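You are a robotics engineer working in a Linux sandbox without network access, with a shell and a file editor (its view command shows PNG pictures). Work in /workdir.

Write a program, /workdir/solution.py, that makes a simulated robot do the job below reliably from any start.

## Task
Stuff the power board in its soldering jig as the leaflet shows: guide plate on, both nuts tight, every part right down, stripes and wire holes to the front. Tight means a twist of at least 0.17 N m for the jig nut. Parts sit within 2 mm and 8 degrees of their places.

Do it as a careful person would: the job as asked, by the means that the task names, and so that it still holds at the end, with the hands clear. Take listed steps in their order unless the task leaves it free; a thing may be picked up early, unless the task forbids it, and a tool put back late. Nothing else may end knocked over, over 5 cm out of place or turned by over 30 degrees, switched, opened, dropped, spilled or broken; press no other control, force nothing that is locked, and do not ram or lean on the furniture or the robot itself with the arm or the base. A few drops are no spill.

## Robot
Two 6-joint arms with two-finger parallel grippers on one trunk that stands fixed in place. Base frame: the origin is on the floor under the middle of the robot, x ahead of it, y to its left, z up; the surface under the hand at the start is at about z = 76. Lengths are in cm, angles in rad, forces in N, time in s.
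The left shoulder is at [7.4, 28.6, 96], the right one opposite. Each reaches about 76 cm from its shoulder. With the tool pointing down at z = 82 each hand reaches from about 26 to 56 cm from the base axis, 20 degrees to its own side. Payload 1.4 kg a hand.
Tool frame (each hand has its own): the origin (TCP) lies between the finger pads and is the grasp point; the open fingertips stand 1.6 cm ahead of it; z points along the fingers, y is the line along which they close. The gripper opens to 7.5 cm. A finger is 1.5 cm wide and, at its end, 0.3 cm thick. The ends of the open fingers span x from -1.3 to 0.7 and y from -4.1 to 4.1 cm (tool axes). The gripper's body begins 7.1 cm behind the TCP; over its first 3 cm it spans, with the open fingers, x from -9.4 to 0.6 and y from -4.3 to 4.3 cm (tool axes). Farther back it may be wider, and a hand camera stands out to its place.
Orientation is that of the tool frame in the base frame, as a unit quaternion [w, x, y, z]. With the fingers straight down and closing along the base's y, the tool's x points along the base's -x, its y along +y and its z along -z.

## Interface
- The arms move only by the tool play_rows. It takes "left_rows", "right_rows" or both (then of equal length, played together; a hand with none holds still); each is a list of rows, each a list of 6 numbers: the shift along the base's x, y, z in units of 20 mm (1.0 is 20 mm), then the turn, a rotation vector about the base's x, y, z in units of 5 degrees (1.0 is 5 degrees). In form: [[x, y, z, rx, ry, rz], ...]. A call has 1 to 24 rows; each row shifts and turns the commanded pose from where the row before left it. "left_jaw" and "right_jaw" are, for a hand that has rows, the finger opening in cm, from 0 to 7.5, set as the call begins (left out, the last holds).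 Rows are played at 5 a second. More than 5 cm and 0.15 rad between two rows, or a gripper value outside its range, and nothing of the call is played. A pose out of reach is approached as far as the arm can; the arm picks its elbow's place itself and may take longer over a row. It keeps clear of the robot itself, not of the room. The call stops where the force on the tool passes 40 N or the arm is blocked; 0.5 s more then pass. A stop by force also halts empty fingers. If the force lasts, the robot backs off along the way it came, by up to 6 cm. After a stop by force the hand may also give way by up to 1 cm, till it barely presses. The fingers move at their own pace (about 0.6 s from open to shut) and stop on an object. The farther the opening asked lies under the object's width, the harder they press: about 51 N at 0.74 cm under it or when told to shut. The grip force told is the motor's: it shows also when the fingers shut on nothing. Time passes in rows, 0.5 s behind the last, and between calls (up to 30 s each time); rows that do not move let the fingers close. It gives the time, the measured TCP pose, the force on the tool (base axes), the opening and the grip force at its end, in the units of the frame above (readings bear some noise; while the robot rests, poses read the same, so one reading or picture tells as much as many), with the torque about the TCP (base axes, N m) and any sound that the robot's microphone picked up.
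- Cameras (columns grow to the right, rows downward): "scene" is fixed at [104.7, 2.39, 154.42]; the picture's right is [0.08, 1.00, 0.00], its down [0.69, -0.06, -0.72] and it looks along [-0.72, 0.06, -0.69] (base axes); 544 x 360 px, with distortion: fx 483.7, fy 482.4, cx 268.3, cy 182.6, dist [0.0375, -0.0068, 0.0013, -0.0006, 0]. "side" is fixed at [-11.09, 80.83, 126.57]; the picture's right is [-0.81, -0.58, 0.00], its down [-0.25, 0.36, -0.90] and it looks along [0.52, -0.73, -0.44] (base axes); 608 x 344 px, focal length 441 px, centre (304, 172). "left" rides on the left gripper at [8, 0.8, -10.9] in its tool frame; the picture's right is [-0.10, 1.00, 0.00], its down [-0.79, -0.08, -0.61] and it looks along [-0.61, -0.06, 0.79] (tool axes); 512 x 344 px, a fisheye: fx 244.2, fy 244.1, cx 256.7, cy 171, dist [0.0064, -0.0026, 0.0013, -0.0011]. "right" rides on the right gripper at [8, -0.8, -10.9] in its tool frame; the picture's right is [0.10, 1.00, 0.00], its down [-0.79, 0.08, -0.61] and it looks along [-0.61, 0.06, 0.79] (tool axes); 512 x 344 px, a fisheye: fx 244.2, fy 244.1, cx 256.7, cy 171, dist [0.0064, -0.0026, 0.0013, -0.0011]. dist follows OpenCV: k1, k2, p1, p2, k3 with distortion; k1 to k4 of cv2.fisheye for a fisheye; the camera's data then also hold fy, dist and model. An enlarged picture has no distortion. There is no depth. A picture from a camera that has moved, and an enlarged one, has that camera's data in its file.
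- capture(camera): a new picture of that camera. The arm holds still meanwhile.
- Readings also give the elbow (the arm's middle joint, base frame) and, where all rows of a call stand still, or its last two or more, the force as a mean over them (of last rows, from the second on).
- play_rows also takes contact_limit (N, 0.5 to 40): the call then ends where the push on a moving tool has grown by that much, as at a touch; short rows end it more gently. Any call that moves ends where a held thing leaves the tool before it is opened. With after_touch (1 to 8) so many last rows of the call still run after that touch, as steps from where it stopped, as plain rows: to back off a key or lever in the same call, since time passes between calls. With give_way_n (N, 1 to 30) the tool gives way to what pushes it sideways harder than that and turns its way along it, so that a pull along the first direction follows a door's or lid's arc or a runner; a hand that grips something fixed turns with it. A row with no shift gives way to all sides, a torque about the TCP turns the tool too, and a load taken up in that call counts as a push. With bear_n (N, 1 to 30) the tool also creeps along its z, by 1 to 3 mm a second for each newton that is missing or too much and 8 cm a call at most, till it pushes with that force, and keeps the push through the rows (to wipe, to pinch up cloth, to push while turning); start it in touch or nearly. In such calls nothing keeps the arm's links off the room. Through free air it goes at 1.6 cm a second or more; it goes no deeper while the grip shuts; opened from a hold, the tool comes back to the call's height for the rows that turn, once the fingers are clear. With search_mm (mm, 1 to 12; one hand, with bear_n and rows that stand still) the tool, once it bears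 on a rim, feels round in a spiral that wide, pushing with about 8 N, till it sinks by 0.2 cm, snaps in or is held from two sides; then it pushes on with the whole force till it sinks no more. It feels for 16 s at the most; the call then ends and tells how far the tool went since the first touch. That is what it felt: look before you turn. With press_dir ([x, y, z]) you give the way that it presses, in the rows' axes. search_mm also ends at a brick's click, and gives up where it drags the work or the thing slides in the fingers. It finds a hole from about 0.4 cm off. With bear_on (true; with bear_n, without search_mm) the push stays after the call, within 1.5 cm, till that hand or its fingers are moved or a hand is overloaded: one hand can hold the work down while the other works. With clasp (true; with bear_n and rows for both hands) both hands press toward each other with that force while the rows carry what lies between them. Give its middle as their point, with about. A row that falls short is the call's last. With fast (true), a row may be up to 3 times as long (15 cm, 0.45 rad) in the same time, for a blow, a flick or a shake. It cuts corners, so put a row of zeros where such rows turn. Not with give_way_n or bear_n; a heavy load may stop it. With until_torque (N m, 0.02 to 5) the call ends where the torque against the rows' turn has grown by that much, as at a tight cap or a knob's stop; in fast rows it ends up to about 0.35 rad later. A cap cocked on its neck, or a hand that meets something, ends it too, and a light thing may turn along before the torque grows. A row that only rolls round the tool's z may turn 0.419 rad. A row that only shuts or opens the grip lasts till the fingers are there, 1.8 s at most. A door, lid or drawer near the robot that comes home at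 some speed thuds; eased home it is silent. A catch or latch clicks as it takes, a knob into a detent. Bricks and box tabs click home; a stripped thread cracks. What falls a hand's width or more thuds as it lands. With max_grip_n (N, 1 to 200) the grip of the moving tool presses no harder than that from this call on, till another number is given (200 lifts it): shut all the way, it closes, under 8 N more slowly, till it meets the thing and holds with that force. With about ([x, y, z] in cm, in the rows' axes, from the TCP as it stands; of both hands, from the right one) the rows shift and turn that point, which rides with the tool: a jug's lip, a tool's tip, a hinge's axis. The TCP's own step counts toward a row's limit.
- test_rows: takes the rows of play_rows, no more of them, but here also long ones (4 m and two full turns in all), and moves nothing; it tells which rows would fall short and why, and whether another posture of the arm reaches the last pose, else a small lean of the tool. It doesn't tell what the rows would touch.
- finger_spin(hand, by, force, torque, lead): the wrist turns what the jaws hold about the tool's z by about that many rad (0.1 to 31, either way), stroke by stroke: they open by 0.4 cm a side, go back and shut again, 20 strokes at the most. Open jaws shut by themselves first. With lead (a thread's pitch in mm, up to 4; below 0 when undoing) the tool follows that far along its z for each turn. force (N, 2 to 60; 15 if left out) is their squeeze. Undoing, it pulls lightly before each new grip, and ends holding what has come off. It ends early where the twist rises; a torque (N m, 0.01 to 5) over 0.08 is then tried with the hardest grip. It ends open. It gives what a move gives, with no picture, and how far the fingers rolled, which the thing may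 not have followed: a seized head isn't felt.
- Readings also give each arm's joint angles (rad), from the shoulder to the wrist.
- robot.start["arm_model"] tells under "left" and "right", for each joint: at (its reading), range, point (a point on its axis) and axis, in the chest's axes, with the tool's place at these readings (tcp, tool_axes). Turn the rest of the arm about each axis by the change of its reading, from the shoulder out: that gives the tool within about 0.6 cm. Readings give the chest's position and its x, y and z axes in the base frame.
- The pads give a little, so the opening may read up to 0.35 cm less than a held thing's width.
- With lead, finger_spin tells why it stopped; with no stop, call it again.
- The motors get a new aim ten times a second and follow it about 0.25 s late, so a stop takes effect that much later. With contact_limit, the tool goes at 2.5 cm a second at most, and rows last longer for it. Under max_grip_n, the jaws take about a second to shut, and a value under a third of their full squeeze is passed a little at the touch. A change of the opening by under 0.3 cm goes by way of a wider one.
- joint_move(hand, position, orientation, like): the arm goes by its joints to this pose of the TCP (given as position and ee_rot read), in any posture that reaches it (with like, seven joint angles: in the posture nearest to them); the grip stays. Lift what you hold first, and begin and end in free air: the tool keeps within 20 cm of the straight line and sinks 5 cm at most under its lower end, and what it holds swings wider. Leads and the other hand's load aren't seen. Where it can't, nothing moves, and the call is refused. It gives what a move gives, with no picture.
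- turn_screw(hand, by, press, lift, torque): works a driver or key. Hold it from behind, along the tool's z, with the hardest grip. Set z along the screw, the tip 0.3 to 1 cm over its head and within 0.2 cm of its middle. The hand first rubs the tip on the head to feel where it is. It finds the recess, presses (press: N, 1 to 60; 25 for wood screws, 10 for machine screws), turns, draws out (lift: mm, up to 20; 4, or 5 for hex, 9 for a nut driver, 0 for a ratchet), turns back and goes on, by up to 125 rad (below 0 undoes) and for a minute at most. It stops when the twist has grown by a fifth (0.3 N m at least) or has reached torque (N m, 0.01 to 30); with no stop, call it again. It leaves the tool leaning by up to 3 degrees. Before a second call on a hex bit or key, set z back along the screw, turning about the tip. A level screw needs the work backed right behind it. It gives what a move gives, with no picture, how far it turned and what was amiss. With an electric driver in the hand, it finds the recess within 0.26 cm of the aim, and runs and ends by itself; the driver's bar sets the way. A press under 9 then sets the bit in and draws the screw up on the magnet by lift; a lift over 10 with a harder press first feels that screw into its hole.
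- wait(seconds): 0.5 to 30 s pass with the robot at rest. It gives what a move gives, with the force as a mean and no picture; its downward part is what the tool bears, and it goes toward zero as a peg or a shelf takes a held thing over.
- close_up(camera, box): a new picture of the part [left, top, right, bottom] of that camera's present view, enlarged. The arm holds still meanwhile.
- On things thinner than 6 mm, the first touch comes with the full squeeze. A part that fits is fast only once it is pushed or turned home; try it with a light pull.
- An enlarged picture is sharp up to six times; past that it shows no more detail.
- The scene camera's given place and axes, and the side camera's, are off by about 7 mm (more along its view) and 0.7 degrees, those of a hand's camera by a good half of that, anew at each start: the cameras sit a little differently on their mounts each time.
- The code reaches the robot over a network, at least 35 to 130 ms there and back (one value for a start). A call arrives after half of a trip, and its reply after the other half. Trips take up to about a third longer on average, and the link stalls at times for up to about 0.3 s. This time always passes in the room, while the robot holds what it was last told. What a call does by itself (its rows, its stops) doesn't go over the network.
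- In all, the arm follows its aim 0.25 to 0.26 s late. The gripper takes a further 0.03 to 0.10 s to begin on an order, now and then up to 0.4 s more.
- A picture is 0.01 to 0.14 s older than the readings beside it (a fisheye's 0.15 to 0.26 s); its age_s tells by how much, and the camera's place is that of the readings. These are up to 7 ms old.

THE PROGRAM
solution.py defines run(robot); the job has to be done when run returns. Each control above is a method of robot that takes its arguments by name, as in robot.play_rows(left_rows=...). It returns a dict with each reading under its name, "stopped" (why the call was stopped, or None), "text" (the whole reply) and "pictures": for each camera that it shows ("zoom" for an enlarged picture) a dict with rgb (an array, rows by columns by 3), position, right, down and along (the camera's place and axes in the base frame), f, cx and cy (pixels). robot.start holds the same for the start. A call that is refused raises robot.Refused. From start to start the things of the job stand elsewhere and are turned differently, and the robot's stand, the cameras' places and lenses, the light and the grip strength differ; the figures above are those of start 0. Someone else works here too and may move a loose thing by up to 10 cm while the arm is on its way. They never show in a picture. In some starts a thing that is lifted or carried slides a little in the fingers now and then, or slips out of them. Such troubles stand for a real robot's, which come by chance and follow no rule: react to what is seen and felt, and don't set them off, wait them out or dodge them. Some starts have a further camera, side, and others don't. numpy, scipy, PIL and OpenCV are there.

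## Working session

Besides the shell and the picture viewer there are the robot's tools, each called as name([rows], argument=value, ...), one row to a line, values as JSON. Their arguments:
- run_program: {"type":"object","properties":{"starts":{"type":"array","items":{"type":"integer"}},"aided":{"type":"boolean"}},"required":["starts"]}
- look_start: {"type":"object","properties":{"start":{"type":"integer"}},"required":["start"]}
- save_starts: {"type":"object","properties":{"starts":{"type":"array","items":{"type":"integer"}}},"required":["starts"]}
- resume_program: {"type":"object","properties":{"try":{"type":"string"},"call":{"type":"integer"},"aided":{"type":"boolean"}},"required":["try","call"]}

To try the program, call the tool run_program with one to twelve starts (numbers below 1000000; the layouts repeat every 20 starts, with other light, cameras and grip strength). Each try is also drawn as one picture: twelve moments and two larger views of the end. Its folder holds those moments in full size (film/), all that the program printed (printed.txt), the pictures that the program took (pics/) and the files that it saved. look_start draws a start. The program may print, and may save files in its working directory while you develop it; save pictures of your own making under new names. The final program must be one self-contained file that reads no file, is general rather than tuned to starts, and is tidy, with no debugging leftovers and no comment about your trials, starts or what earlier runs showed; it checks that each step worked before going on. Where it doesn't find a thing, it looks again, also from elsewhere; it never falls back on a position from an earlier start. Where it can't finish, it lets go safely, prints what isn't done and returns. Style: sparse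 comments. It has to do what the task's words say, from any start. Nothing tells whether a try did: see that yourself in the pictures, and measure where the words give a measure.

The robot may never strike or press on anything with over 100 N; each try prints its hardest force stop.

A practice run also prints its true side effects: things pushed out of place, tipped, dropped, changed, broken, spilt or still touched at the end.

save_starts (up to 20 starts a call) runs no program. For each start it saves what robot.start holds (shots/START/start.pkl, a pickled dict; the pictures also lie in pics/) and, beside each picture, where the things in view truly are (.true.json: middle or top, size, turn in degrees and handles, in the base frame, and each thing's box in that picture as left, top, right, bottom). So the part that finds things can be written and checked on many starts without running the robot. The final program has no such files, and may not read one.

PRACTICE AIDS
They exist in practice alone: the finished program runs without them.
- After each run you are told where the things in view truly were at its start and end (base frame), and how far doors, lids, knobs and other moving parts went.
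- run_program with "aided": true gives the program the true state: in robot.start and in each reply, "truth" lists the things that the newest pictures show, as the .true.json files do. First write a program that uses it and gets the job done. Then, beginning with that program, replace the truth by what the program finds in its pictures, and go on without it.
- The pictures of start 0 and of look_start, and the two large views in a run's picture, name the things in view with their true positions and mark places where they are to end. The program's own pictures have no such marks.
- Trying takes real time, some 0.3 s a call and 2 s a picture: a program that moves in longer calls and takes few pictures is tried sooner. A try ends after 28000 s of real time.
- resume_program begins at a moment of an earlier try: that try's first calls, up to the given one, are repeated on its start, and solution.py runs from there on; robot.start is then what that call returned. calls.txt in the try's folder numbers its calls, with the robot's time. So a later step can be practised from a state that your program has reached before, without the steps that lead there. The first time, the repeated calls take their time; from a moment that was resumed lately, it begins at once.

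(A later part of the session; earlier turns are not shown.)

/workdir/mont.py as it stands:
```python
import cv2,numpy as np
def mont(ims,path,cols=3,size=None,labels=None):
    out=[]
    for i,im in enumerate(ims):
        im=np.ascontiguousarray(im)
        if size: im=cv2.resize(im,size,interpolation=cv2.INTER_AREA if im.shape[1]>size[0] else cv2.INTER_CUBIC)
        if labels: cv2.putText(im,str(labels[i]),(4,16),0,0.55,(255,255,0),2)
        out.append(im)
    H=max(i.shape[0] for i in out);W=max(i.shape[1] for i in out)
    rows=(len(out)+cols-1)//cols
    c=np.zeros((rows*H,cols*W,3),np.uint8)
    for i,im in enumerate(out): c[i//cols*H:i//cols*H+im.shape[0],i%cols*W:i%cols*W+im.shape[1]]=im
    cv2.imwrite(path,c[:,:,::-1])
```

```bash
cd /workdir && cat src/d_job.py harness.py build.py
```

```text
BENCH = 78.0
PAD = np.array([-0.2, 0, 1.2])
FINE = (0.05, 0.05, 0.25, 1.0, 1.0, 1.0)
FAIR = (0.12, 0.12, 0.2, 1.0, 1.0, 1.0)


def raised(T, height):
    return pose((0, 0, height)) @ T


def levelled(T):
    return pose(T[:3, 3], rz(yaw_of(T)))


def hold(point, yaw, lean):
    """A grasp in a thing's axes. At yaw 0 the fingers close along its length and the camera is at its front."""
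    return pose(point, rz(90 + yaw) @ ry(-lean) @ DOWN)


def pinch(depth, yaw, lean):
    """A grasp of a small thing, with the middle of the pads this far under its top."""
    return hold((0, 0, -depth), yaw, lean) @ pose(-PAD)


def match(view, thing, T, slack=1.0, tilt=None):
    """Refines the pose of a large thing that is within about slack cm of T. Gives None if it isn't there."""
    turn = 0.03 * slack + 0.005
    spread = np.r_[[slack] * 3, [tilt or turn] * 2, turn]
    reach = min(20.0, slack * view.f / T[2, 3])
    if reach > 5:
        T, _ = view.fit(T, thing.border, spread, np.geomspace(reach, 4, 4), view.contrast(*thing.colours) * 30)
    hidden = view.hidden.copy()
    for solid in thing.solids:
        view.hide(T, solid)
    T, share = view.fit(T, thing.edges, spread, (4, 2.5, 1.5, 1.5), view.redness)
    if tilt:
        T, share = view.fit(T, thing.edges, (1, 1, 1, 0.03, 0.03, 0.03), (1.5,), view.redness)
    view.hidden, view.covariance = hidden, view.covariance * thing.doubt ** 2
    return T if share > 0.6 and view.points > 40 else None


def match_small(view, thing, T, slack, height=0.1, tilt=0.002):
    """Refines the pose of a small thing that is within about slack cm of T. Gives None if it isn't there."""
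    spread = (slack, slack, height, tilt, tilt, 0.15 if thing.period else 0.002)
    prior, colour, pixels = T, view.contrast(*thing.colours) * 30, view.f / T[2, 3]
    T, _ = view.fit(T, thing.border, spread, np.geomspace(max(slack * pixels, 3), 3, 3), colour)
    T, view.share = view.fit(T, thing.edges, spread, (max(0.2 * pixels, 3), 3, 2, 1.5), colour, 3, prior)
    return T if view.share > 0.3 and view.points > 20 else None


def scan_for(view, thing, centre, radius, yaws):
    """Searches a view for a large thing that lies level near a place."""
    fits = []
    for T, turn in itertools.product(view.scan(thing, centre, radius, yaws)[:1], (0, 180)[:1 + (np.ptp(yaws) > 180)]):
        fit = match(view, thing, view.world @ T @ pose(R=rz(turn)), 2.0)
        if fit is not None:
            fits.append((view.points, fit))
    return match(view, thing, max(fits, key=lambda f: f[0])[1], 0.3) if fits else None


def tipped(home, corner, inward, height, rise):
    """A thing over its place, with one bottom corner low and drawn inward, and the far sides risen."""
    shift = np.r_[-np.sign(corner[:2]) * inward, height]
    return home @ pose(corner + shift, rot([-rise / (2 * corner[1]), rise / (2 * corner[0]), 0])) @ pose(-corner)


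def shake(T, across, down):
    """Steps that push a thing down and to all sides in turn."""
    return [(T, (across * x, across * y, -down), 2) for x, y in ((1, 0), (0, 1), (-1, 0), (0, -1), (1, 0), (0, 0))]


class Job:
    def __init__(self, robot):
        self.robot = robot
        self.left, self.right = Arm(robot, "left"), Arm(robot, "right")
        self.where = {}
        self.datum = Jig

    def lookout(self, arm, x, y, z, yaw=0.0, **options):
        """Brings the hand over a place, leaning out as far as its reach needs."""
        for lean in range(0, 46, 3):
            T = pose((x, y, z), rz(yaw) @ ry(-lean) @ DOWN)
            if arm.reaches(T):
                return arm.go(T, step=3.5, **options)
        raise Trouble("can't look at (%.0f, %.0f)" % (x, y))

    def learn(self, arm):
        for x, y, jaw in ((38, 18, 4.5), (40, 10, 3.0), (36, 26, 5.0), (42, 18, 3.5)):
            self.lookout(arm, x, arm.way * y, 94, jaw=jaw)
            if arm.learn_camera():
                return arm.grip(7.5)
        raise Trouble("can't make out the %s hand's fingers" % arm.side)

    def level_by(self, arm, view, seen):
        """Corrects the arm's tilt by a thing that lies level, and gives that thing's place."""
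        if seen is None or tilt_of(inv(view.world) @ seen) > 10:
            return None
        arm.observe(view, seen, levelled(inv(view.world) @ seen), (9, 9, 9, 0.001, 0.001, 1))
        return levelled(inv(view.world) @ seen)

    def search(self, arm, thing, yaws):
        stations = [(38, 18), (38, 36), (38, 2), (30, 26), (30, 8), (42, 48), (44, 26)]
        stations.sort(key=lambda s: norm(arm.tool[:2, 3] - (s[0], arm.way * s[1])))
        for x, y in stations:
            self.lookout(arm, x, arm.way * y, 94)
            view = arm.look()
            T = self.level_by(arm, view, scan_for(view, thing, np.array([x + 5, arm.way * y, BENCH]), 24, yaws))
            if T is not None:
                return T
        raise Trouble("can't find the " + thing.name)

    def anchor(self, arm, view, slack=0.6):
        """Corrects the arm's pose by the jig, or by the guide plate once that is on."""
        T = self.where[self.datum]
        seen = match(view, self.datum, view.world @ T, slack, 0.003 if slack < 0.7 else None) if slack < 2 else None
        if seen is None:
            seen = scan_for(view, self.datum, T[:3, 3], 2 * slack + 1, yaw_of(T) + np.arange(-12, 13, 3))
        if seen is not None:
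            arm.observe(view, seen, T)
        return seen is not None

    def calibrate(self, arm):
        """Looks at the jig from several sides."""
        done = 0
        for x, y, z, yaw in ((-7, 6, 11, 0), (-6, -3, 9, 0), (-2, 9, 8, -30), (-9, 1, 8, 20), (-3, 4, 13, 0), (-8, 9, 14, 0)):
            self.lookout(arm, *self.where[self.datum][:3, 3] + (x, arm.way * y, z), arm.way * yaw)
            done += self.anchor(arm, arm.look(), (4, 1.5, 0.8)[min(done, 2)])
            if done == 4:
                return
        if done < 2:
            raise Trouble("lost sight of the jig")

    def survey(self):
        self.learn(self.left)
        self.where[Jig] = self.search(self.left, Jig, np.arange(-150, -29, 4))
        self.calibrate(self.left)
        for thing in (Board, Plate):
            self.where[thing] = self.search(self.left, thing, np.arange(0, 360, 4))
        self.learn(self.right)

    def sight(self, arm, thing, box=Arm.MIDDLE):
        """Looks again at a large loose thing, and says whether it is still near its place."""
        view, before = arm.look(box), self.where[thing]
        seen = match(view, thing, view.world @ before, 0.8)
        if seen is None:
            seen = scan_for(view, thing, before[:3, 3], 14, np.arange(0, 360, 4))
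        T = self.level_by(arm, view, seen)
        if T is None:
            arm.go(raised(arm.tool, max(0, 90 - arm.tool[2, 3])))
            T = self.search(arm, thing, np.arange(0, 360, 4))
        self.where[thing] = T
        return norm(gap(before, T)[:3]) < 1.5

    def lift_large(self, arm, thing, grasp, width):
        """Picks the board or the plate up by what stands on it, and gives its pose in the tool's axes."""
        for _ in range(4):
            arm.go(raised(arm.tool, max(0, 87 - arm.tool[2, 3])), raised(self.where[thing] @ grasp, 5), jaw=width + 2.4)
            if not self.sight(arm, thing):
                continue
            arm.go(raised(self.where[thing] @ grasp, 2.2), step=1.5)
            if not self.sight(arm, thing):
                continue
            goal = self.where[thing] @ grasp
            arm.go(goal, step=0.8)
            arm.settle(goal, FAIR, tries=4)
            local = inv(arm.tool) @ self.where[thing]
            arm.grip(0)
            if abs(arm.opening - width) < 0.5:
                arm.go(raised(arm.tool, 7), step=1.2)
                return local
            arm.grip(width + 2.4)
        raise Trouble("can't pick up the " + thing.name)

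    def in_hand(self, arm, view, thing, local):
        T = match(view, thing, arm.eye @ local, 0.5)
        if T is None:
            T = match(view, thing, arm.eye @ local, 2.0)
        if T is None:
            raise Trouble("the %s isn't in the hand" % thing.name)
        view.hide(T, thing.rim[:, :3], 4)
        for solid in thing.solids:
            view.hide(T, solid)
        return inv(arm.eye) @ T

    def line_up(self, arm, thing, local, hover, within):
        """Carries the board or the plate over the jig and lines it up just above where it will first touch."""
        for height in (4.5, 1.2, 0, 0, 0)[int(norm(gap(hover, arm.tool @ local)[:3]) < 3):]:
            goal = raised(hover, height) @ inv(local)
            arm.go(goal, step=max(0.5, 0.5 * height))
            if height == 0:
                arm.settle(goal, within, local[:3, 3], 5)
            view = arm.look()
            local = self.in_hand(arm, view, thing, local)
            self.anchor(arm, view)
            if (np.abs(arm.miss(hover @ inv(local), local[:3, 3])) < 1.3 * np.array(within)).all():
                break
        return local

    def rests_at(self, arm, thing, local, home):
        """How far the held board or plate is from its place in the jig, in cm and degrees."""
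        view = arm.look()
        local = self.in_hand(arm, view, thing, local)
        self.anchor(arm, view)
        return gap(home, arm.tool @ local) * np.r_[1, 1, 1, np.degrees([1, 1, 1])], local

    def let_go(self, arm, opening, height):
        arm.go(arm.tool, free=False, rest=0)
        arm.grip(opening)
        arm.go(raised(arm.tool, height), step=1.2)

    def seat_board(self):
        arm, corner = self.left, np.array([-10, -6.5, -0.16])
        local = self.lift_large(arm, Board, hold((0, 1.2, 2.7), 0, 6), 3.4)
        home = raised(self.where[Jig], -0.4)
        for _ in range(5):
            local = self.line_up(arm, Board, local, tipped(home, corner, 0.2, 0.9, 0.65), (0.1, 0.1, 0.2, 0.5, 0.8, 0.4))
            arm.bear(local, [(tipped(home, corner, 0.2, -0.05, 0.65), (0, 0, 0), 4), (tipped(home, corner, 0.2, -0.05, 0.65), (0, 0, -2), 2),
                             (tipped(home, corner, 0, 0, 0.5), (-3, -3, -2), 4), (home, (-3, -3, -4), 5), (home, (0, 0, -5), 3)])
            off, local = self.rests_at(arm, Board, local, home)
            tell('board off', off)
            if (np.abs(off) < (0.25, 0.25, 0.15, 0.6, 0.45, 0.8)).all():
                return self.let_go(arm, 5.5, 5)
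        raise Trouble("the board won't go down into the jig")

    def fit_plate(self):
        arm = self.left
        local = self.lift_large(arm, Plate, hold((0, -2.0, 2.3), 0, 0), 3.0)
        home = raised(self.where[Jig], 0.33)
        for _ in range(5):
            local = self.line_up(arm, Plate, local, raised(home, 2.1), (0.06, 0.06, 0.15, 0.4, 0.8, 0.25))
            arm.bear(local, [(raised(home, 1.2), (0, 0, 0), 4), (raised(home, 1.2), (0, 0, -2), 3)])
            for _ in range(3):
                say('plate', gap(home, arm.tool @ local) * [1, 1, 1, 57, 57, 57])
                if gap(home, arm.tool @ local)[2] < 0.5:
                    break
                if gap(home, arm.tool @ local)[2] > 1.1:
                    arm.feel(bear_n=6, search_mm=4)
                    say('plate', gap(home, arm.tool @ local) * [1, 1, 1, 57, 57, 57])
                arm.bear(local, [(home, (0, 0, 0), 4)] + shake(home, 2, 4))
            off, local = self.rests_at(arm, Plate, local, home)
            tell('plate off', off)
            if (np.abs(off) < (0.25, 0.25, 0.25, 1.0, 0.8, 1.0)).all():
                self.let_go(arm, 5.0, 5)
                view = arm.look()
                self.where[Plate], self.datum = self.level_by(arm, view, match(view, Plate, view.world @ home, 0.6)), Plate
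                tell('plate', gap(home, self.where[Plate]) * [1, 1, 1, 57, 57, 57])
                return
        raise Trouble("the guide plate won't go down over the studs")

    def find_small(self, view, thing, near, radius):
        """The places near a pose, at its height, that show a small thing."""
        contrast = view.contrast(*thing.colours)
        _, _, stats, centres = cv2.connectedComponentsWithStats((cv2.GaussianBlur(contrast, (0, 0), 2) > 0).astype(np.uint8))
        found = []
        for area, centre in zip(stats[1:, 4], centres[1:]):
            p = view.on_plane(view.world, centre, near[2, 3] - thing.size[2] / 2) + (0, 0, thing.size[2] / 2)
            T = view.world @ pose(p, near[:3, :3])
            expected = cv2.contourArea(cv2.convexHull(view.project(T, thing.solid).astype(np.float32)))
            if norm(p - near[:3, 3]) < radius and 0.4 < area / expected < 1.5:
                T = match_small(view, thing, T, 0.6)
                if T is not None:
                    found.append(inv(view.world) @ T)
        return sorted(found, key=lambda T: norm(T[:3, 3] - near[:3, 3]))

    def travel(self, arm, goal, **options):
        """Goes to a pose by way of a height that clears everything on the bench."""
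        clear = self.where[Jig][2, 3] + 8.5
        if norm(goal[:2, 3] - arm.tool[:2, 3]) < 2:
            return arm.go(goal, step=1.5, **options)
        ways = [raised(T, clear - T[2, 3]) for T in (arm.tool, goal) if T[2, 3] < clear]
        return arm.go(*ways, goal, step=3.0, **options)

    def park(self, arm):
        arm.go(raised(arm.tool, max(0, 88 - arm.tool[2, 3])), pose((32, arm.way * 30, 94), DOWN), step=4)

    def turning_room(self, axis):
        """The arm, lean and range of yaws that make the longest stroke about a stud."""
        best = (0,)
        for arm, lean in itertools.product((self.left, self.right), (10, 20)):
            fits = lambda yaw: all(arm.reaches(raised(axis, z) @ pinch(0.25, yaw, lean), 0.03) for z in (1.2, 3.0))
            ends = [list(itertools.takewhile(fits, range(0, way * 130, way * 5))) for way in (1, -1)]
            if ends[0] and ends[0][-1] - ends[1][-1] - lean > best[0]:
                best = (ends[0][-1] - ends[1][-1] - lean, arm, lean, ends[0][-1], ends[1][-1])
        if best[0] < 30:
            raise Trouble("a stud is out of reach")
        return best[1:]

    def find_nut(self, arm):
        for x, y in ((-8, -9), (8, -9), (0, -14), (-16, -9), (16, -9)):
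            near = self.where[Plate] @ pose((x / 2, y, -1.45))
            self.lookout(arm, *apply(self.where[Plate], (x / 2, y + 3, 10)))
            view = arm.look()
            self.anchor(arm, view)
            found = self.find_small(view, Nut, self.where[Plate] @ pose((arm.way * -5, -10, -1.45)), 22)
            if found:
                return found[0]
        raise Trouble("can't find a nut")

    def lift_nut(self, arm, grasp):
        for _ in range(4):
            T = self.find_nut(arm)
            for height in (3, 1.3):
                self.travel(arm, raised(T, height) @ grasp, jaw=4.4)
                view = arm.look()
                self.anchor(arm, view)
                found = self.find_small(view, Nut, T, 1.5)
                if not found:
                    break
                T = found[0]
                say('nut', gap(self.where[Plate], T)[:3])
            else:
                arm.go(T @ grasp, step=0.6)
                arm.settle(T @ grasp, FAIR, PAD, 4)
                local = inv(arm.tool) @ T
                arm.grip(0)
                if abs(arm.opening - 2.4) < 0.3:
                    arm.go(raised(arm.tool, 6), step=1.2)
                    seen = match_small(arm.look(Arm.NEAR), Nut, arm.eye @ local, 0.4, 0.05)
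                    say('local', show(local), seen is not None and show(inv(arm.eye) @ seen))
                    if seen is not None:
                        return inv(arm.eye) @ seen
                arm.grip(4.4)
        raise Trouble("can't pick up a nut")

    def hover(self, arm, thing, local, T, within=FINE):
        """Lines a held small thing up at a pose over the plate."""
        self.travel(arm, raised(T, 1.2) @ inv(local))
        for attempt in range(4):
            view = arm.look()
            view.hide(arm.eye @ local, thing.solid)
            self.anchor(arm, view)
            if attempt and (np.abs(arm.miss(T @ inv(local), local[:3, 3])) < 1.4 * np.array(within)).all():
                break
            if attempt == 0:
                arm.go(T @ inv(local), step=0.5)
            arm.settle(T @ inv(local), within, local[:3, 3], 4)

    def screw_on(self, stud):
        axis = self.where[Plate] @ pose((*stud, 0))
        arm, lean, first, last = self.turning_room(axis)
        tell(arm.side, lean, first, last)
        self.park(self.right if arm is self.left else self.left)
        local = self.lift_nut(arm, pinch(0.25, 0, lean))
        self.hover(arm, Nut, local, raised(axis, 2.75))
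        st = lambda n: say(n, gap(axis, arm.tool @ local) * [1, 1, 1, 57, 57, 57], arm.reply[arm.side + '_wrist_torque'])
        st('over')
        top = raised(axis, 2.1)
        arm.bear(local, [(top, (0, 0, 0), 3), (top, (0, 0, -3), 3)] + shake(top, 1.5, 3))
        st('down')
        arm.bear(local, [(top @ pose(R=rz(yaw)), (0, 0, -3), 1) for yaw in np.linspace(0, last, 12)])
        st('turned')
        arm.bear(local, [(top @ pose(R=rz(last)), (0, 0, 4), 4)])
        st('pulled')
        arm.bear(local, [(top @ pose(R=rz(last)), (0, 0, 0), 3)])
        return arm, axis, lean, first, last


import pickle, time, base64, traceback, sys
np.set_printoptions(linewidth=200, suppress=True, precision=2)
class Dev:
    calls = 0; views = []; moves = []; clock = 0; n = 0; keep = True; t0 = time.time()
def say(*a): print('[%d %.0fs]' % (Dev.calls, Dev.clock), *a, file=open('log.txt', 'a'))
def tell(*a): say(*a); print('[%d %.0fs]' % (Dev.calls, Dev.clock), *a)
class Spy:
    def __init__(s, r): s._r = r; s.start = r.start; s.Refused = r.Refused
    def __getattr__(s, k):
        f = getattr(s._r, k)
        def g(**kw):
            r = f(**kw); Dev.calls += 1; Dev.clock = r.get('clock', Dev.clock)
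            if 'truth' in r: Dev.truth = r['truth']
            if r.get('stopped') or k not in ('play_rows', 'close_up', 'capture') or 'bear_n' in kw or 'sound' in r['text']:
                say(k, {a: b for a, b in kw.items() if 'rows' not in a}, [l for l in r['text'].split('\n') if not l.startswith(('left_', 'right_', 'chest', 'clock', 'left j', 'right j'))])
            return r
        return g
def flush():
    for v in Dev.views:
        im = v.rgb.copy()
        im[v.hidden > 0] = im[v.hidden > 0] * 0.8
        for T, e, share in v.marks:
            for u in v.project(T, e[:, :3]):
                if np.abs(u).max() < 3000: cv2.circle(im, (int(u[0] * 16), int(u[1] * 16)), 10, (255, 0, 255) if share > 0.6 else (255, 0, 0), -1, cv2.LINE_AA, 4)
        cv2.putText(im, '%d %s' % (v.call, ' '.join('%.2f' % m[2] for m in v.marks)), (4, 14), 0, 0.45, (255, 255, 0), 1)
        cv2.imwrite('o%04d.jpg' % v.call, im[:, :, ::-1])
        ok, png = cv2.imencode('.png', v.rgb)
        pickle.dump(dict(png=png, f=v.f, c=v.centre, marks=[(m[0], m[2]) for m in v.marks], **v.info), open('d%04d.pkl' % v.call, 'wb'))
    Dev.views = []
_look, _fit, _play = Arm.look, View.fit, Arm.play
def look(s, *a, **k):
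    flush()
    v = _look(s, *a, **k); v.call = Dev.calls; v.marks = []
    v.info = dict(side=s.side, eye=s.eye, tool=s.tool, opening=s.opening, grey=s.grey, q=s.q)
    Dev.views.append(v); return v
def fit(s, T, model, spread, reaches=(6, 3, 1.5), *a, **k):
    T, share = _fit(s, T, model, spread, reaches, *a, **k)
    if reaches[-1] < 3 and hasattr(s, 'marks'): s.marks.append((T, model(inv(T)[:3, 3]) if callable(model) else model, share))
    return T, share
def play(s, commands, *a, **k):
    q, c, b = s.q, s.command, s.band
    r = _play(s, commands, *a, **k)
    Dev.moves.append((Dev.calls, s.side, q, c, np.array(commands), s.q, b, k.get('free', True), s.tool, s.reply.get(s.side + '_ft_force') + s.reply[s.side + '_wrist_torque'] + s.reply[s.side + '_position'] + s.reply[s.side + '_joint angles'], sys._getframe(1).f_code.co_name))
    return r
Arm.look, View.fit, Arm.play = look, fit, play
def show(T): return np.r_[T[:3, 3], np.degrees(rotvec(T[:3, :3]))]
def trace(cls, name, fmt):
    f = getattr(cls, name)
    def g(s, *a, **k):
        n = Dev.calls; r = f(s, *a, **k); say(name, fmt(s, a, k, r, Dev.calls - n)); return r
    setattr(cls, name, g)
trace(Arm, 'settle', lambda s, a, k, r, n: (bool(r), n, s.miss(a[0], a[2] if len(a) > 2 else k.get('point', (0, 0, 0)))))
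trace(Arm, 'go', lambda s, a, k, r, n: (s.side, a[-1][:3, 3], 'miss', s.miss(a[-1], (0, 0, 0))))
trace(Arm, 'grip', lambda s, a, k, r, n: (a, s.opening, s.squeeze))
_observe = Arm.observe
def observe(s, view, *a, **k):
    T = s.tool; r = _observe(s, view, *a, **k); say('observe', s.side, -s.miss(T, (0, 0, 0)), view.points); return r
Arm.observe = observe
def checkpoint(job, name):
    flush()
    keep = job.robot
    job.robot = job.left.robot = job.right.robot = None
    state = dict(vars(job)); state['left'] = dict(vars(job.left), chain=vars(job.left.chain), reply=None); state['right'] = dict(vars(job.right), chain=vars(job.right.chain), reply=None)
    state['where'] = {getattr(k, '__name__', k): v for k, v in job.where.items()}
    state['datum'] = job.datum.__name__
    pickle.dump((Dev.calls, state), open('cp_%s.pkl' % name, 'wb'))
    job.robot = job.left.robot = job.right.robot = keep
    say('CHECKPOINT', name, 'wall %.0f' % (time.time() - Dev.t0))
def restore(robot, blob):
    Dev.calls, state = pickle.loads(base64.b64decode(blob))
    job = Job.__new__(Job); vars(job).update(state); job.robot = robot
    job.where = {globals().get(k, k) if isinstance(k, str) else k: v for k, v in state['where'].items()}
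    job.datum = globals()[job.datum]
    for side in ('left', 'right'):
        a = Arm.__new__(Arm); vars(a).update(state[side]); c = Chain.__new__(Chain); vars(c).update(a.chain); a.chain = c; a.robot = robot; setattr(job, side, a)
        if side + '_position' in robot.start: a.take(robot.start)
    return job
def run(robot):
    robot = Spy(robot)
    job = restore(robot, STATE) if STATE else Job(robot)
    try:
        script(job)
    except Exception:
        traceback.print_exc(file=sys.stdout)
    flush()
    pickle.dump(Dev.moves, open('moves.pkl', 'wb'))
    tell('END wall %.0f' % (time.time() - Dev.t0))
import sys,glob,base64,pickle
src=''.join(open(f).read() for f in sorted(glob.glob('/workdir/src/*.py')))
if len(sys.argv)>1:
    blob=base64.b64encode(open(sys.argv[2],'rb').read()).decode() if len(sys.argv)>2 else ''
    if blob: print('call',pickle.load(open(sys.argv[2],'rb'))[0])
    src+=open('/workdir/harness.py').read()+'\nSTATE=%r\n'%blob+open(sys.argv[1]).read()
compile(src,'s','exec'); open('/workdir/solution.py','w').write(src)
```

```bash
cd /workdir && cat x1.py; echo ------; cat x2.py; echo ------; cat e1.py; echo -----; cat e6.py; echo -----; cat e8.py; echo ----; cat e11.py; echo; cat cl.py ov.py; ls runs; nproc
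```

```text
def script(job):
    arm=job.left
    arm.forget_slack()
    local=pose((-2.037,-0.017,2.304),rot(np.radians([-126.459,126.998,0.187])))
    def pic():
        v=arm.look(); l=job.in_hand(arm,v,Plate,local); job.anchor(arm,v,1.5)
        tell(show(l), gap(raised(job.where[Jig],0.33),arm.tool@l)*[1,1,1,57,57,57], arm.reply['left_ft_force'],arm.reply['left_wrist_torque'])
        arm.look([216,110,296,190])
        r=job.robot.capture(camera='scene')
        tell([ (t['name'],t['centre'],t['tilt'],t['yaw']) for t in r.get('truth',[]) if t['name'] in ('guide plate','bare power board')])
    pic()
    job.robot.close_up(camera='scene',box=[200,200,330,330])
    arm.take(job.robot.wait(seconds=2)); pic()
    for i in range(2):
        arm.take(job.robot.play_rows(left_rows=[[-0.06,0.04,0,0,0,0]]*3)); pic()
------
def script(job):
    arm=job.left; axis,lean,first,last=job.turn
    tq=lambda: arm.reply[arm.side+'_wrist_torque']
    grasp=pinch(0.25,0,lean); height=2.0
    def at(z,yaw): return raised(axis,z)@pose(R=rz(yaw))
    def truth(): return [(t['centre'],t.get('yaw')) for t in getattr(Dev,'truth',[]) if 'nut' in t['name']]
    def back():
        nonlocal height
        arm.grip(4.4,rows=2)
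        n=int((first-last)/22)+2
        arm.bear(inv(grasp),[(at(height+0.5,y),(0,0,0),1) for y in np.linspace(last,first,n)]+[(at(height,first),(0,0,0),2)],free=True,fast=True)
        say('back',arm.miss(at(height,first)@grasp,PAD))
        v=arm.look(); v0=v.hidden.copy(); v.hide(v.world@at(height,0),Nut.solid); ok=job.anchor(arm,v); v.hidden=v0
        T,share=v.fit(v.world@at(height,0),Nut.edges,(0.03,0.03,0.3,0.002,0.002,0.002),(5,3,2,1.5),v.contrast(*Nut.colours)*30)
        g=gap(axis,inv(v.world)@T); say('nut',ok,g[:3],round(share,2),truth())
        if share>0.55: height=g[2]
        arm.settle(at(height,first)@grasp,(0.25,0.25,0.15,2,2,4),PAD,3)
    def turn(jaw,a,b,stepdeg=16,**o):
        local=inv(arm.tool)@at(height,a)
        n=int((a-b)/stepdeg)+2
        arm.bear(local,[(at(height-0.1*(a-y)/360,y),(0,0,0),1) for y in np.linspace(a,b,n)],fast=True,**o)
        say('turned',gap(at(height,b),arm.tool@local)*[1,1,1,57,57,57],tq(),arm.opening,arm.squeeze)
        return tq()[2]
    for i in range(24):
        back(); arm.grip(2.2,rows=2)
        t=turn(2.2,first,last)
        tell(i,'height %.2f'%height,'torque',t,arm.squeeze)
        if i==9: checkpoint(job,'mid')
        if t>0.22: break
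    checkpoint(job,'seated')
    back()
    y=first
    for jaw in (2.3,2.2,2.1,2.0,1.85,1.7,0):
        arm.grip(3.2,rows=2); arm.grip(jaw,rows=3)
        t=turn(jaw,y,y-28,4); y-=28
        tell(jaw,'torque',t,arm.squeeze,arm.opening,truth())
    arm.grip(4.4); arm.look()
------
exec(open('b1.py').read().split('\n\n')[0] if False else ''.join(open('b1.py').readlines()[:10]))
def show(T): return np.r_[T[:3, 3], np.degrees(rotvec(T[:3, :3]))]
-----
exec(open('e1.py').read())
TRUE={'transformer':[(52.4,-8.4)],'ring choke':[(52.4,-15.2)],'large capacitor':[(52.4,-21.6),(52.4,-27.6)],'small capacitor':[(47.2,-21.6),(47.2,-27.6)],
 'film capacitor':[(47,-8.4),(47,-14.8)],'relay':[(42.2,y) for y in (-8.4,-14.8,-21.6,-27.6)],'three-way terminal':[(37.6,y) for y in (-14.8,-21.6,-27.6)],'two-way terminal':[(37.6,-8.4)]}
def views(run):
    n0,cp=pickle.load(open(f'runs/{run}/cp_plate.pkl','rb'))
    ns=[int(f[-8:-4]) for f in sorted(glob.glob(f'runs/{run}/d*.pkl')) if int(f[-8:-4])>n0]
    return cp,[dview(run,n) for n in ns]
RUNS=('016_start0','016_start1','016_start5','016_start7')
def TP(k,p): return pose((*p,77.5+k.height),rz(-90))
def register(v,W):
    ks=[k for k in PARTS if k.name[:3] in ('thr','rel','fil','tra')]
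    def model(f): return lambda eye: np.vstack([moved(TP(k,p)@np.eye(4),f(k)(apply(inv(TP(k,p)),eye)))[::2] for k in ks for p in TRUE[k.name]])
    O=pose((45,-18,79))
    shift=lambda m: (lambda eye: moved(inv(O),m(apply(O,eye))))
    col=v.contrast('green','orange','red','yellow','blue')*30
    T,_=v.fit(W@O,shift(model(lambda k:k.border)),(1,1,1,.03,.03,.03),(20,14,10,6,4),col)
    allm=lambda eye: np.vstack([moved(TP(k,p),k.edges(apply(inv(TP(k,p)),eye))) for k in PARTS for p in TRUE[k.name] if k.name[:4]!='ring'])
    T,s=v.fit(T,shift(allm),(1,1,1,.03,.03,.03),(5,3,2,1.5),col)
    return T@inv(O),s
-----
exec(open('e6.py').read())
R=pickle.load(open('reg.pkl','rb'))
from collections import defaultdict
G=defaultdict(list);B=defaultdict(list)
for run in RUNS:
    cp,V=views(run)
    for vi,v in enumerate(V):
        v.world,s,_=R[run,vi]
        if s<0.8: continue
        for k in PARTS:
            k.enough=0.2
            c=v.scan(k,np.array([45.7,-18,77.5+k.height]),20,[-90] if k.round_ else np.arange(-165,-14,15))
            for T,sc in list(zip(c,v.scores))[:8]:
                F=match_small(v,k,v.world@T,0.3); sh=v.share
                if F is None: F=v.world@T
                F=inv(v.world)@F
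                e=min((gap(TP(k,p),F) for p in TRUE[k.name]),key=lambda g:norm(g[:2]))
                (G if norm(e[:2])<0.7 else B)[k.name].append((sc,sh,v.points,*(e*[1,1,1,57,57,57])[[0,1,2,5]],vi,int(run[-1])))
for k in PARTS:
    g=np.array(G[k.name]);b=np.array(B[k.name]).reshape(-1,9)
    print(k.name,len(g),'score pct',np.percentile(g[:,0],[10,25,50]).round(2),'share',np.percentile(g[:,1],[10,25,50]).round(2),'pts',np.percentile(g[:,2],[10,50]))
    ok=g[:,1]>0.7
    print('    err med',np.median(g[ok,3:7],0),'rms',g[ok,3:7].std(0),'max',np.abs(g[ok,3:7]).max(0))
    b=b[np.argsort(-(b[:,0]+b[:,1]))][:5]; print('    false',[tuple(r[[0,1,2,3,4,7,8]].round(2).tolist()) for r in b])
----
exec(open('e6.py').read())
R=pickle.load(open('reg.pkl','rb'))
from collections import defaultdict
G=defaultdict(list)
for run in RUNS:
    cp,V=views(run)
    for vi,v in enumerate(V):
        W,s,n=R[run,vi]
        if s<0.88 or n<330 or vi<5: continue
        for k in PARTS:
            for p in TRUE[k.name]:
                T=W@TP(k,p)
                if T[2,3]>17.5 or not v.shows(v.project(T,k.solid),10).all(): continue
                for tilt in (0.002,0.05):
                    F=match_small(v,k,T@nudge([0.1,0.15,-0.1,0,0,0.03]),1.0 if 0 else 0.4,1.0,tilt)
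                    if F is not None: G[k.name,tilt].append((*(gap(T,F)*[1,1,1,57,57,57]),v.share))
for k,g in G.items():
    g=np.array(g); print(k,len(g),'med',np.median(g,0).round(2),'sd',g.std(0).round(2))

import sys,re,glob
f=glob.glob('runs/'+sys.argv[1]+'/log.txt') or glob.glob('runs/'+sys.argv[1]+'/printed.txt')
a,b=int(sys.argv[2]),int(sys.argv[3]); pat=sys.argv[4] if len(sys.argv)>4 else ''
n=0
for l in open(f[0]):
    m=re.match(r'\[(\d+) ',l)
    if m: n=int(m[1])
    if a<=n<=b and re.search(pat,l): print(re.sub(r' +',' ',re.sub(r"array|[(),']",'',l)).replace('[ ','[').rstrip()[:220])
import sys,glob,cv2,re
from mont import mont
d=sys.argv[1]; a,b=int(sys.argv[2]),int(sys.argv[3]); cols=int(sys.argv[4]) if len(sys.argv)>4 else 4
fs=[f for f in sorted(glob.glob(f'runs/{d}*/o*.jpg')) if a<=int(f[-8:-4])<=b]
ims=[cv2.imread(f)[:,:,::-1] for f in fs]
if cols>3: ims=[cv2.resize(i,None,fx=1600/cols/512,fy=1600/cols/512,interpolation=cv2.INTER_AREA) for i in ims]
mont(ims,'v/a.png',cols); print(len(fs))
002_start11
003_start0
004_start0
005_start0
006_start0
007_start0
008_start0
009_start1
009_start2
009_start3
009_start4
009_start5
009_start6
009_start7
009_start8
010_start0
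011_start0
011_start1
011_start2
011_start3
012_start3
013_start3
014_start3
015_start3
016_start0
016_start1
016_start2
016_start3
016_start4
016_start5
016_start6
016_start7
017_start1
017_start2
017_start3
017_start4
017_start6
018_start2
019_start1
2
```

View /workdir/start0/pics/000_scene.png

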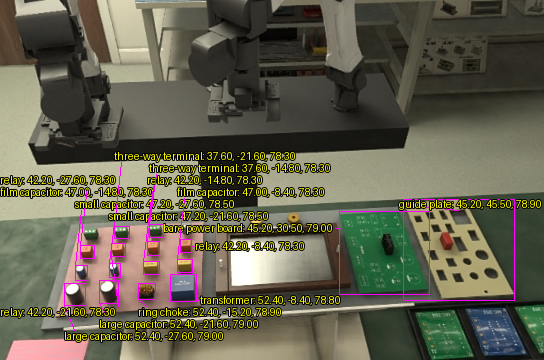

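```bash
cd /workdir && python cl.py 017_start1 0 400 | cut -c1-170 | tail -90; ls runs/017_start1 | head -50; cat runs/017_start1/printed.txt
```

```text
[24 28s] {jig: [47.32 9.95 79.77 -0. -0. -92.75] board: [46.99 30.5 77.99 0. 0. -2.82] guide plate: [47.63 45.48 78.45 0. 0. -2.96]}
[24 28s] CHECKPOINT survey wall 43
[25 31s] go left [47.05 31.7 85.69] miss [0.24 0.12 0.31 0.2 -0.22 0.16]
[26 31s] observe left [0.05 0.02 0.04 -0.54 -0.26 0.03] 475
[27 33s] go left [47.06 31.75 82.95] miss [0.08 -0.17 -0.01 -0.05 -0.12 -0.57]
[28 33s] observe left [-0.03 -0. -0.03 -0.07 0.12 0. ] 447
[29 35s] go left [47.1 31.76 80.85] miss [0.08 -0.17 -0.12 -0.13 0. 0.1 ]
[30 36s] settle True 1 [-0.02 -0.01 -0.12 -0.14 0.21 -0.01]
[31 37s] grip 0 3.31 58.4
[32 39s] go left [47.14 31.77 87.97] miss [0.09 0. 0.4 0.01 -0.36 -0. ]
[33 43s] go left [48.56 9.78 88.29] miss [0.15 0.14 -0.15 0.38 -0.02 -0. ]
[34 43s] observe left [-0.14 -0.08 -0.08 0.02 0.17 -0.1 ] 101
[35 45s] go left [48.6 9.81 84.96] miss [-0.15 -0.25 -0.03 -0.13 -0.3 0.59]
[36 45s] observe left [0.02 0.12 -0.08 0.14 0.06 0.08] 161
[37 47s] go left [48.6 9.81 83.76] miss [0.01 -0.13 -0.11 -0.16 -0.18 0.12]
[39 49s] settle True 2 [-0.01 0.03 -0.11 -0.05 0.03 0.23]
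[40 49s] observe left [-0.14 0.05 -0.07 0.13 0.25 -0.04] 187
[41 51s] go left [48.59 9.81 83.76] miss [0.08 -0.07 -0.04 -0.14 -0.28 -0.06]
[41 51s] settle True 0 [0.09 -0.08 -0.05 -0.14 -0.28 -0.06]
[42 51s] observe left [0.01 -0.06 0. -0.03 -0.04 -0.02] 186
[44 56s] observe left [-0.02 0.06 0.04 0.11 0.02 0.01] 215
[44 56s] board off [0.01 0.04 0.06 -0.07 -0.21 0.07]
[45 57s] go left [48.59 9.9 82.23] miss [0. 0. 0. 0. 0. 0.]
[46 58s] grip 5.5 5.53 0.0
[47 60s] go left [48.59 9.89 87.23] miss [0.01 0.06 0.16 -0.07 -0.19 -0.01]
[47 60s] CHECKPOINT board wall 119
[48 64s] go left [47.52 43.48 85.75] miss [0.06 -0.32 -0.06 -0.49 -0.15 -0.23]
[49 64s] observe left [0.05 -0.02 0.08 -0.09 -0.21 0.01] 460
[50 66s] go left [47.63 43.44 83.03] miss [0.08 0.27 0.2 0.18 -0.38 -0.09]
[51 66s] observe left [-0.05 -0.04 -0.1 -0.09 0.22 -0.01] 364
[52 67s] go left [47.69 43.54 80.84] miss [-0.04 0.03 -0.32 0.32 0.11 0.42]
[54 70s] settle True 2 [0.09 -0.01 0.04 0.03 -0.18 -0.21]
[55 71s] grip 0 2.94 58.1
[56 73s] go left [47.61 43.56 87.78] miss [0.06 -0.12 0.47 -0.16 -0.73 0. ]
[57 77s] go left [45.33 10.14 88.96] miss [-0.1 0.2 -0.03 0.83 -0.52 0.25]
[58 77s] observe left [0.07 -0.13 0.02 -0.15 -0.15 -0.06] 105
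[59 79s] go left [45.29 10.06 85.64] miss [-0.34 0.37 -0.28 1.43 0.67 0.43]
[60 79s] observe left [-0.06 0.02 -0.07 0.09 0.16 -0.01] 102
[61 81s] go left [45.29 10.06 84.44] miss [0.08 0.1 -0.15 0.69 -0.48 0.3 ]
[63 83s] settle True 2 [-0.01 -0.06 -0.13 0.03 -0.14 -0.22]
[64 83s] observe left [-0. -0.01 -0.04 0.02 0.01 -0.01] 98
[65 86s] plate [-0.07 0.02 0.93 0.15 -0.17 0.22]
[66 90s] plate [-0.09 -0. 0.23 0.21 -0.19 0.22]
[67 90s] observe left [-0.02 -0.02 -0.06 0.02 0.02 -0.03] 83
[67 90s] plate off [-0.07 -0.02 0.16 0.08 -0.12 0.17]
[68 91s] go left [45.27 10.13 82.49] miss [0.02 -0.01 0.08 -0.05 -0.1 -0. ]
[69 92s] grip 5.0 4.97 0.0
[70 94s] go left [44.91 10.47 87.06] miss [-0.23 0.07 -0.3 0.29 0.56 0.45]
[71 94s] observe left [-0. 0. -0.01 0.02 0.01 -0. ] 442
[71 94s] plate [0.01 -0.09 -0.13 0. 0. 0.16]
[72 97s] go left [32. 30. 94.] miss [-0.19 -0.48 -1.03 -0.15 0.75 -0.91]
[73 100s] go right [40.22 3.94 90.97] miss [-0.1 -0.3 -0.17 0.01 0.82 -0.45]
[74 100s] observe right [0.4 0.5 0.12 -2.32 -2.38 -2.46] 448
[75 102s] go right [41.22 12.94 88.97] miss [0.11 0.01 -0.16 -0.42 0.03 -0.1 ]
[76 102s] observe right [0. -0.01 -0.14 -0.16 -0.01 0.2 ] 514
[77 104s] go right [45.22 0.94 87.97] miss [-0.56 0.79 0.48 0.5 0.64 1.3 ]
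[78 104s] observe right [0.16 -0.42 0.14 -0.02 0.21 -0.47] 412
[79 107s] go right [38.22 8.94 87.97] miss [0.3 -0.01 -0.25 0.01 -0.62 -0.99]
[80 107s] observe right [0.13 -0.02 0.01 0.03 -0.08 0.03] 392
[80 107s] CHECKPOINT plate wall 255
[80 107s] left 10 100 -120
[81 112s] go right [32. -30. 94.] miss [0.17 0.71 -0.08 0.79 -0.21 1.38]
[82 114s] go left [41.41 14.21 89.97] miss [0.37 -0.04 0.14 0.66 -0.89 -0.4 ]
[83 114s] observe left [0.02 -0.05 -0.11 0.02 0. 0.04] 385
[84 116s] go left [36.35 14.41 82.65] miss [0.82 -0.12 0.37 0.07 -1.83 0.11]
[85 116s] observe left [-0.14 -0. 0.06 -0.1 -0.01 -0.04] 144
[85 116s] nut [-3.99 -10.61 -1.46]
[86 118s] go left [36.4 14.43 80.71] miss [-0.08 -0.13 -0.1 0.11 -0.13 -0.2 ]
[87 118s] observe left [-0.08 0.04 -0.13 0.13 0.17 0.02] 135
[87 118s] nut [-3.99 -10.56 -1.55]
[88 120s] go left [36.45 14.42 79.31] miss [-0.18 -0.04 -0.01 -0.06 0.13 0.02]
[90 122s] settle True 2 [0.03 -0.07 -0.01 -0.25 -0.26 -0.09]
[91 124s] grip 0 2.36 57.7
[92 126s] go left [36.3 14.5 85.33] miss [-0.29 0.23 -0.29 0.35 0.64 -0. ]
[93 126s] local [-0.27 -0.07 0.97 122.39 -122.23 -10.67] [-0.43 -0.01 0.91 122.41 -122.25 -10.63]
[94 128s] go left [47.17 21.36 84.74] miss [0.05 -0.14 0.29 0.04 -0.29 -0.43]
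[95 128s] observe left [-0.15 -0.03 -0.07 0.04 0.39 -0.04] 398
[96 130s] go left [47.17 21.36 83.54] miss [-0.1 0.2 -0.17 0.21 0.24 0.08]
[100 134s] settle False 4 [0.12 -0.08 0.51 -0.69 -0.57 0.07]
[101 134s] observe left [0.12 -0.07 -0.04 -0.03 -0.18 0.01] 371
[105 139s] settle True 4 [-0.04 0.01 0.16 -0.58 -0.05 -0.57]
[106 139s] observe left [-0.08 -0.01 0.04 -0.01 0.1 -0.05] 384
[106 139s] over [0.03 -0.04 2.63 -0.17 0.57 0.52] [0.02 -0.06 0.06]
[107 143s] down [0.02 0.08 2.14 -0.11 0.29 -0.04] [-0.07 -0.12 0.03]
[108 149s] turned [-0.11 -0. 2.04 -0.23 -0.44 -119.29] [-0.23 -0.09 0.08]
[109 150s] pulled [-0.09 0.03 2.04 -0.13 -0.39 -119.8 ] [0.01 -0.14 0.03]
[110 152s] CHECKPOINT nuton wall 448
[111 154s] grip 4.4 4.38 0.0
[112 155s] go left [48.08 21.87 84.32] miss [-0.29 0.09 -0.26 0.07 0.25 0. ]
[114 155s] END wall 455
calls.txt
cp_board.pkl
cp_nuton.pkl
cp_plate.pkl
cp_survey.pkl
d0002.pkl
d0004.pkl
d0007.pkl
d0009.pkl
d0011.pkl
d0013.pkl
d0015.pkl
d0017.pkl
d0019.pkl
d0021.pkl
d0023.pkl
d0026.pkl
d0028.pkl
d0034.pkl
d0036.pkl
d0040.pkl
d0042.pkl
d0044.pkl
d0049.pkl
d0051.pkl
d0058.pkl
d0060.pkl
d0064.pkl
d0067.pkl
d0071.pkl
d0074.pkl
d0076.pkl
d0078.pkl
d0080.pkl
d0083.pkl
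d0085.pkl
d0087.pkl
d0093.pkl
d0095.pkl
d0101.pkl
d0106.pkl
d0113.pkl
d0114.pkl
film
film.png
log.txt
moves.pkl
o0002.jpg
o0004.jpg
o0007.jpg
[44 56s] board off [ 0.01  0.04  0.06 -0.07 -0.21  0.07]
[67 90s] plate off [-0.07 -0.02  0.16  0.08 -0.12  0.17]
[71 94s] plate [ 0.01 -0.09 -0.13  0.    0.    0.16]
[80 107s] left 10 100 -120
[114 155s] END wall 455
```

```bash
cd /workdir && head -12 b1.py; ls runs/016_start0 | tr '\n' ' '; python ov.py 017_start1 70 140 4
```

```text
exec(open('dev.py').read())
def dview(run,n):
    d=pickle.load(open(glob.glob(f'runs/{run}*/d{n:04d}.pkl')[0],'rb'))
    v=View(dict(rgb=cv2.imdecode(d['png'],1),f=d['f'],cx=d['c'][0],cy=d['c'][1])); v.d=d
    v.world=d['eye']@inv(d['tool'])
    for way, hull in itertools.product((-1, 1), FINGER_HULLS):
        v.hide(d['eye'], (np.array(hull) + (0, d['opening'] / 2, 0)) * (1, way, 1))
    v.hide(d['eye'], GRIPPER_BODY)
    if d['grey'] is not None: v.balance(d['grey'])
    return v
calls.txt cp_board.pkl cp_plate.pkl cp_survey.pkl d0002.pkl d0004.pkl d0007.pkl d0009.pkl d0011.pkl d0013.pkl d0015.pkl d0017.pkl d0019.pkl d0021.pkl d0023.pkl d0026.pkl d0028.pkl d0033.pkl d0035.pkl d0040.pkl d0045.pkl d0047.pkl d0050.pkl d0055.pkl d0057.pkl d0060.pkl d0065.pkl d0070.pkl d0072.pkl d0074.pkl d0080.pkl d0082.pkl d0084.pkl d0088.pkl d0090.pkl d0096.pkl d0100.pkl d0104.pkl d0106.pkl d0110.pkl d0116.pkl d0123.pkl d0126.pkl d0130.pkl d0133.pkl d0135.pkl d0137.pkl d0139.pkl d0141.pkl d0144.pkl d0146.pkl d0148.pkl d0150.pkl d0152.pkl d0154.pkl d0157.pkl d0159.pkl d0162.pkl d0164.pkl d0167.pkl d0169.pkl d0172.pkl d0174.pkl d0177.pkl d0179.pkl d0182.pkl d0184.pkl d0187.pkl d0189.pkl d0192.pkl d0194.pkl d0197.pkl d0199.pkl film film.png log.txt moves.pkl o0002.jpg o0004.jpg o0007.jpg o0009.jpg o0011.jpg o0013.jpg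 o0015.jpg o0017.jpg o0019.jpg o0021.jpg o0023.jpg o0026.jpg o0028.jpg o0033.jpg o0035.jpg o0040.jpg o0045.jpg o0047.jpg o0050.jpg o0055.jpg o0057.jpg o0060.jpg o0065.jpg o0070.jpg o0072.jpg o0074.jpg o0080.jpg o0082.jpg o0084.jpg o0088.jpg o0090.jpg o0096.jpg o0100.jpg o0104.jpg o0106.jpg o0110.jpg o0116.jpg o0123.jpg o0126.jpg o0130.jpg o0133.jpg o0135.jpg o0137.jpg o0139.jpg o0141.jpg o0144.jpg o0146.jpg o0148.jpg o0150.jpg o0152.jpg o0154.jpg o0157.jpg o0159.jpg o0162.jpg o0164.jpg o0167.jpg o0169.jpg o0172.jpg o0174.jpg o0177.jpg o0179.jpg o0182.jpg o0184.jpg o0187.jpg o0189.jpg o0192.jpg o0194.jpg o0197.jpg o0199.jpg pics printed.txt solution.py 14
```

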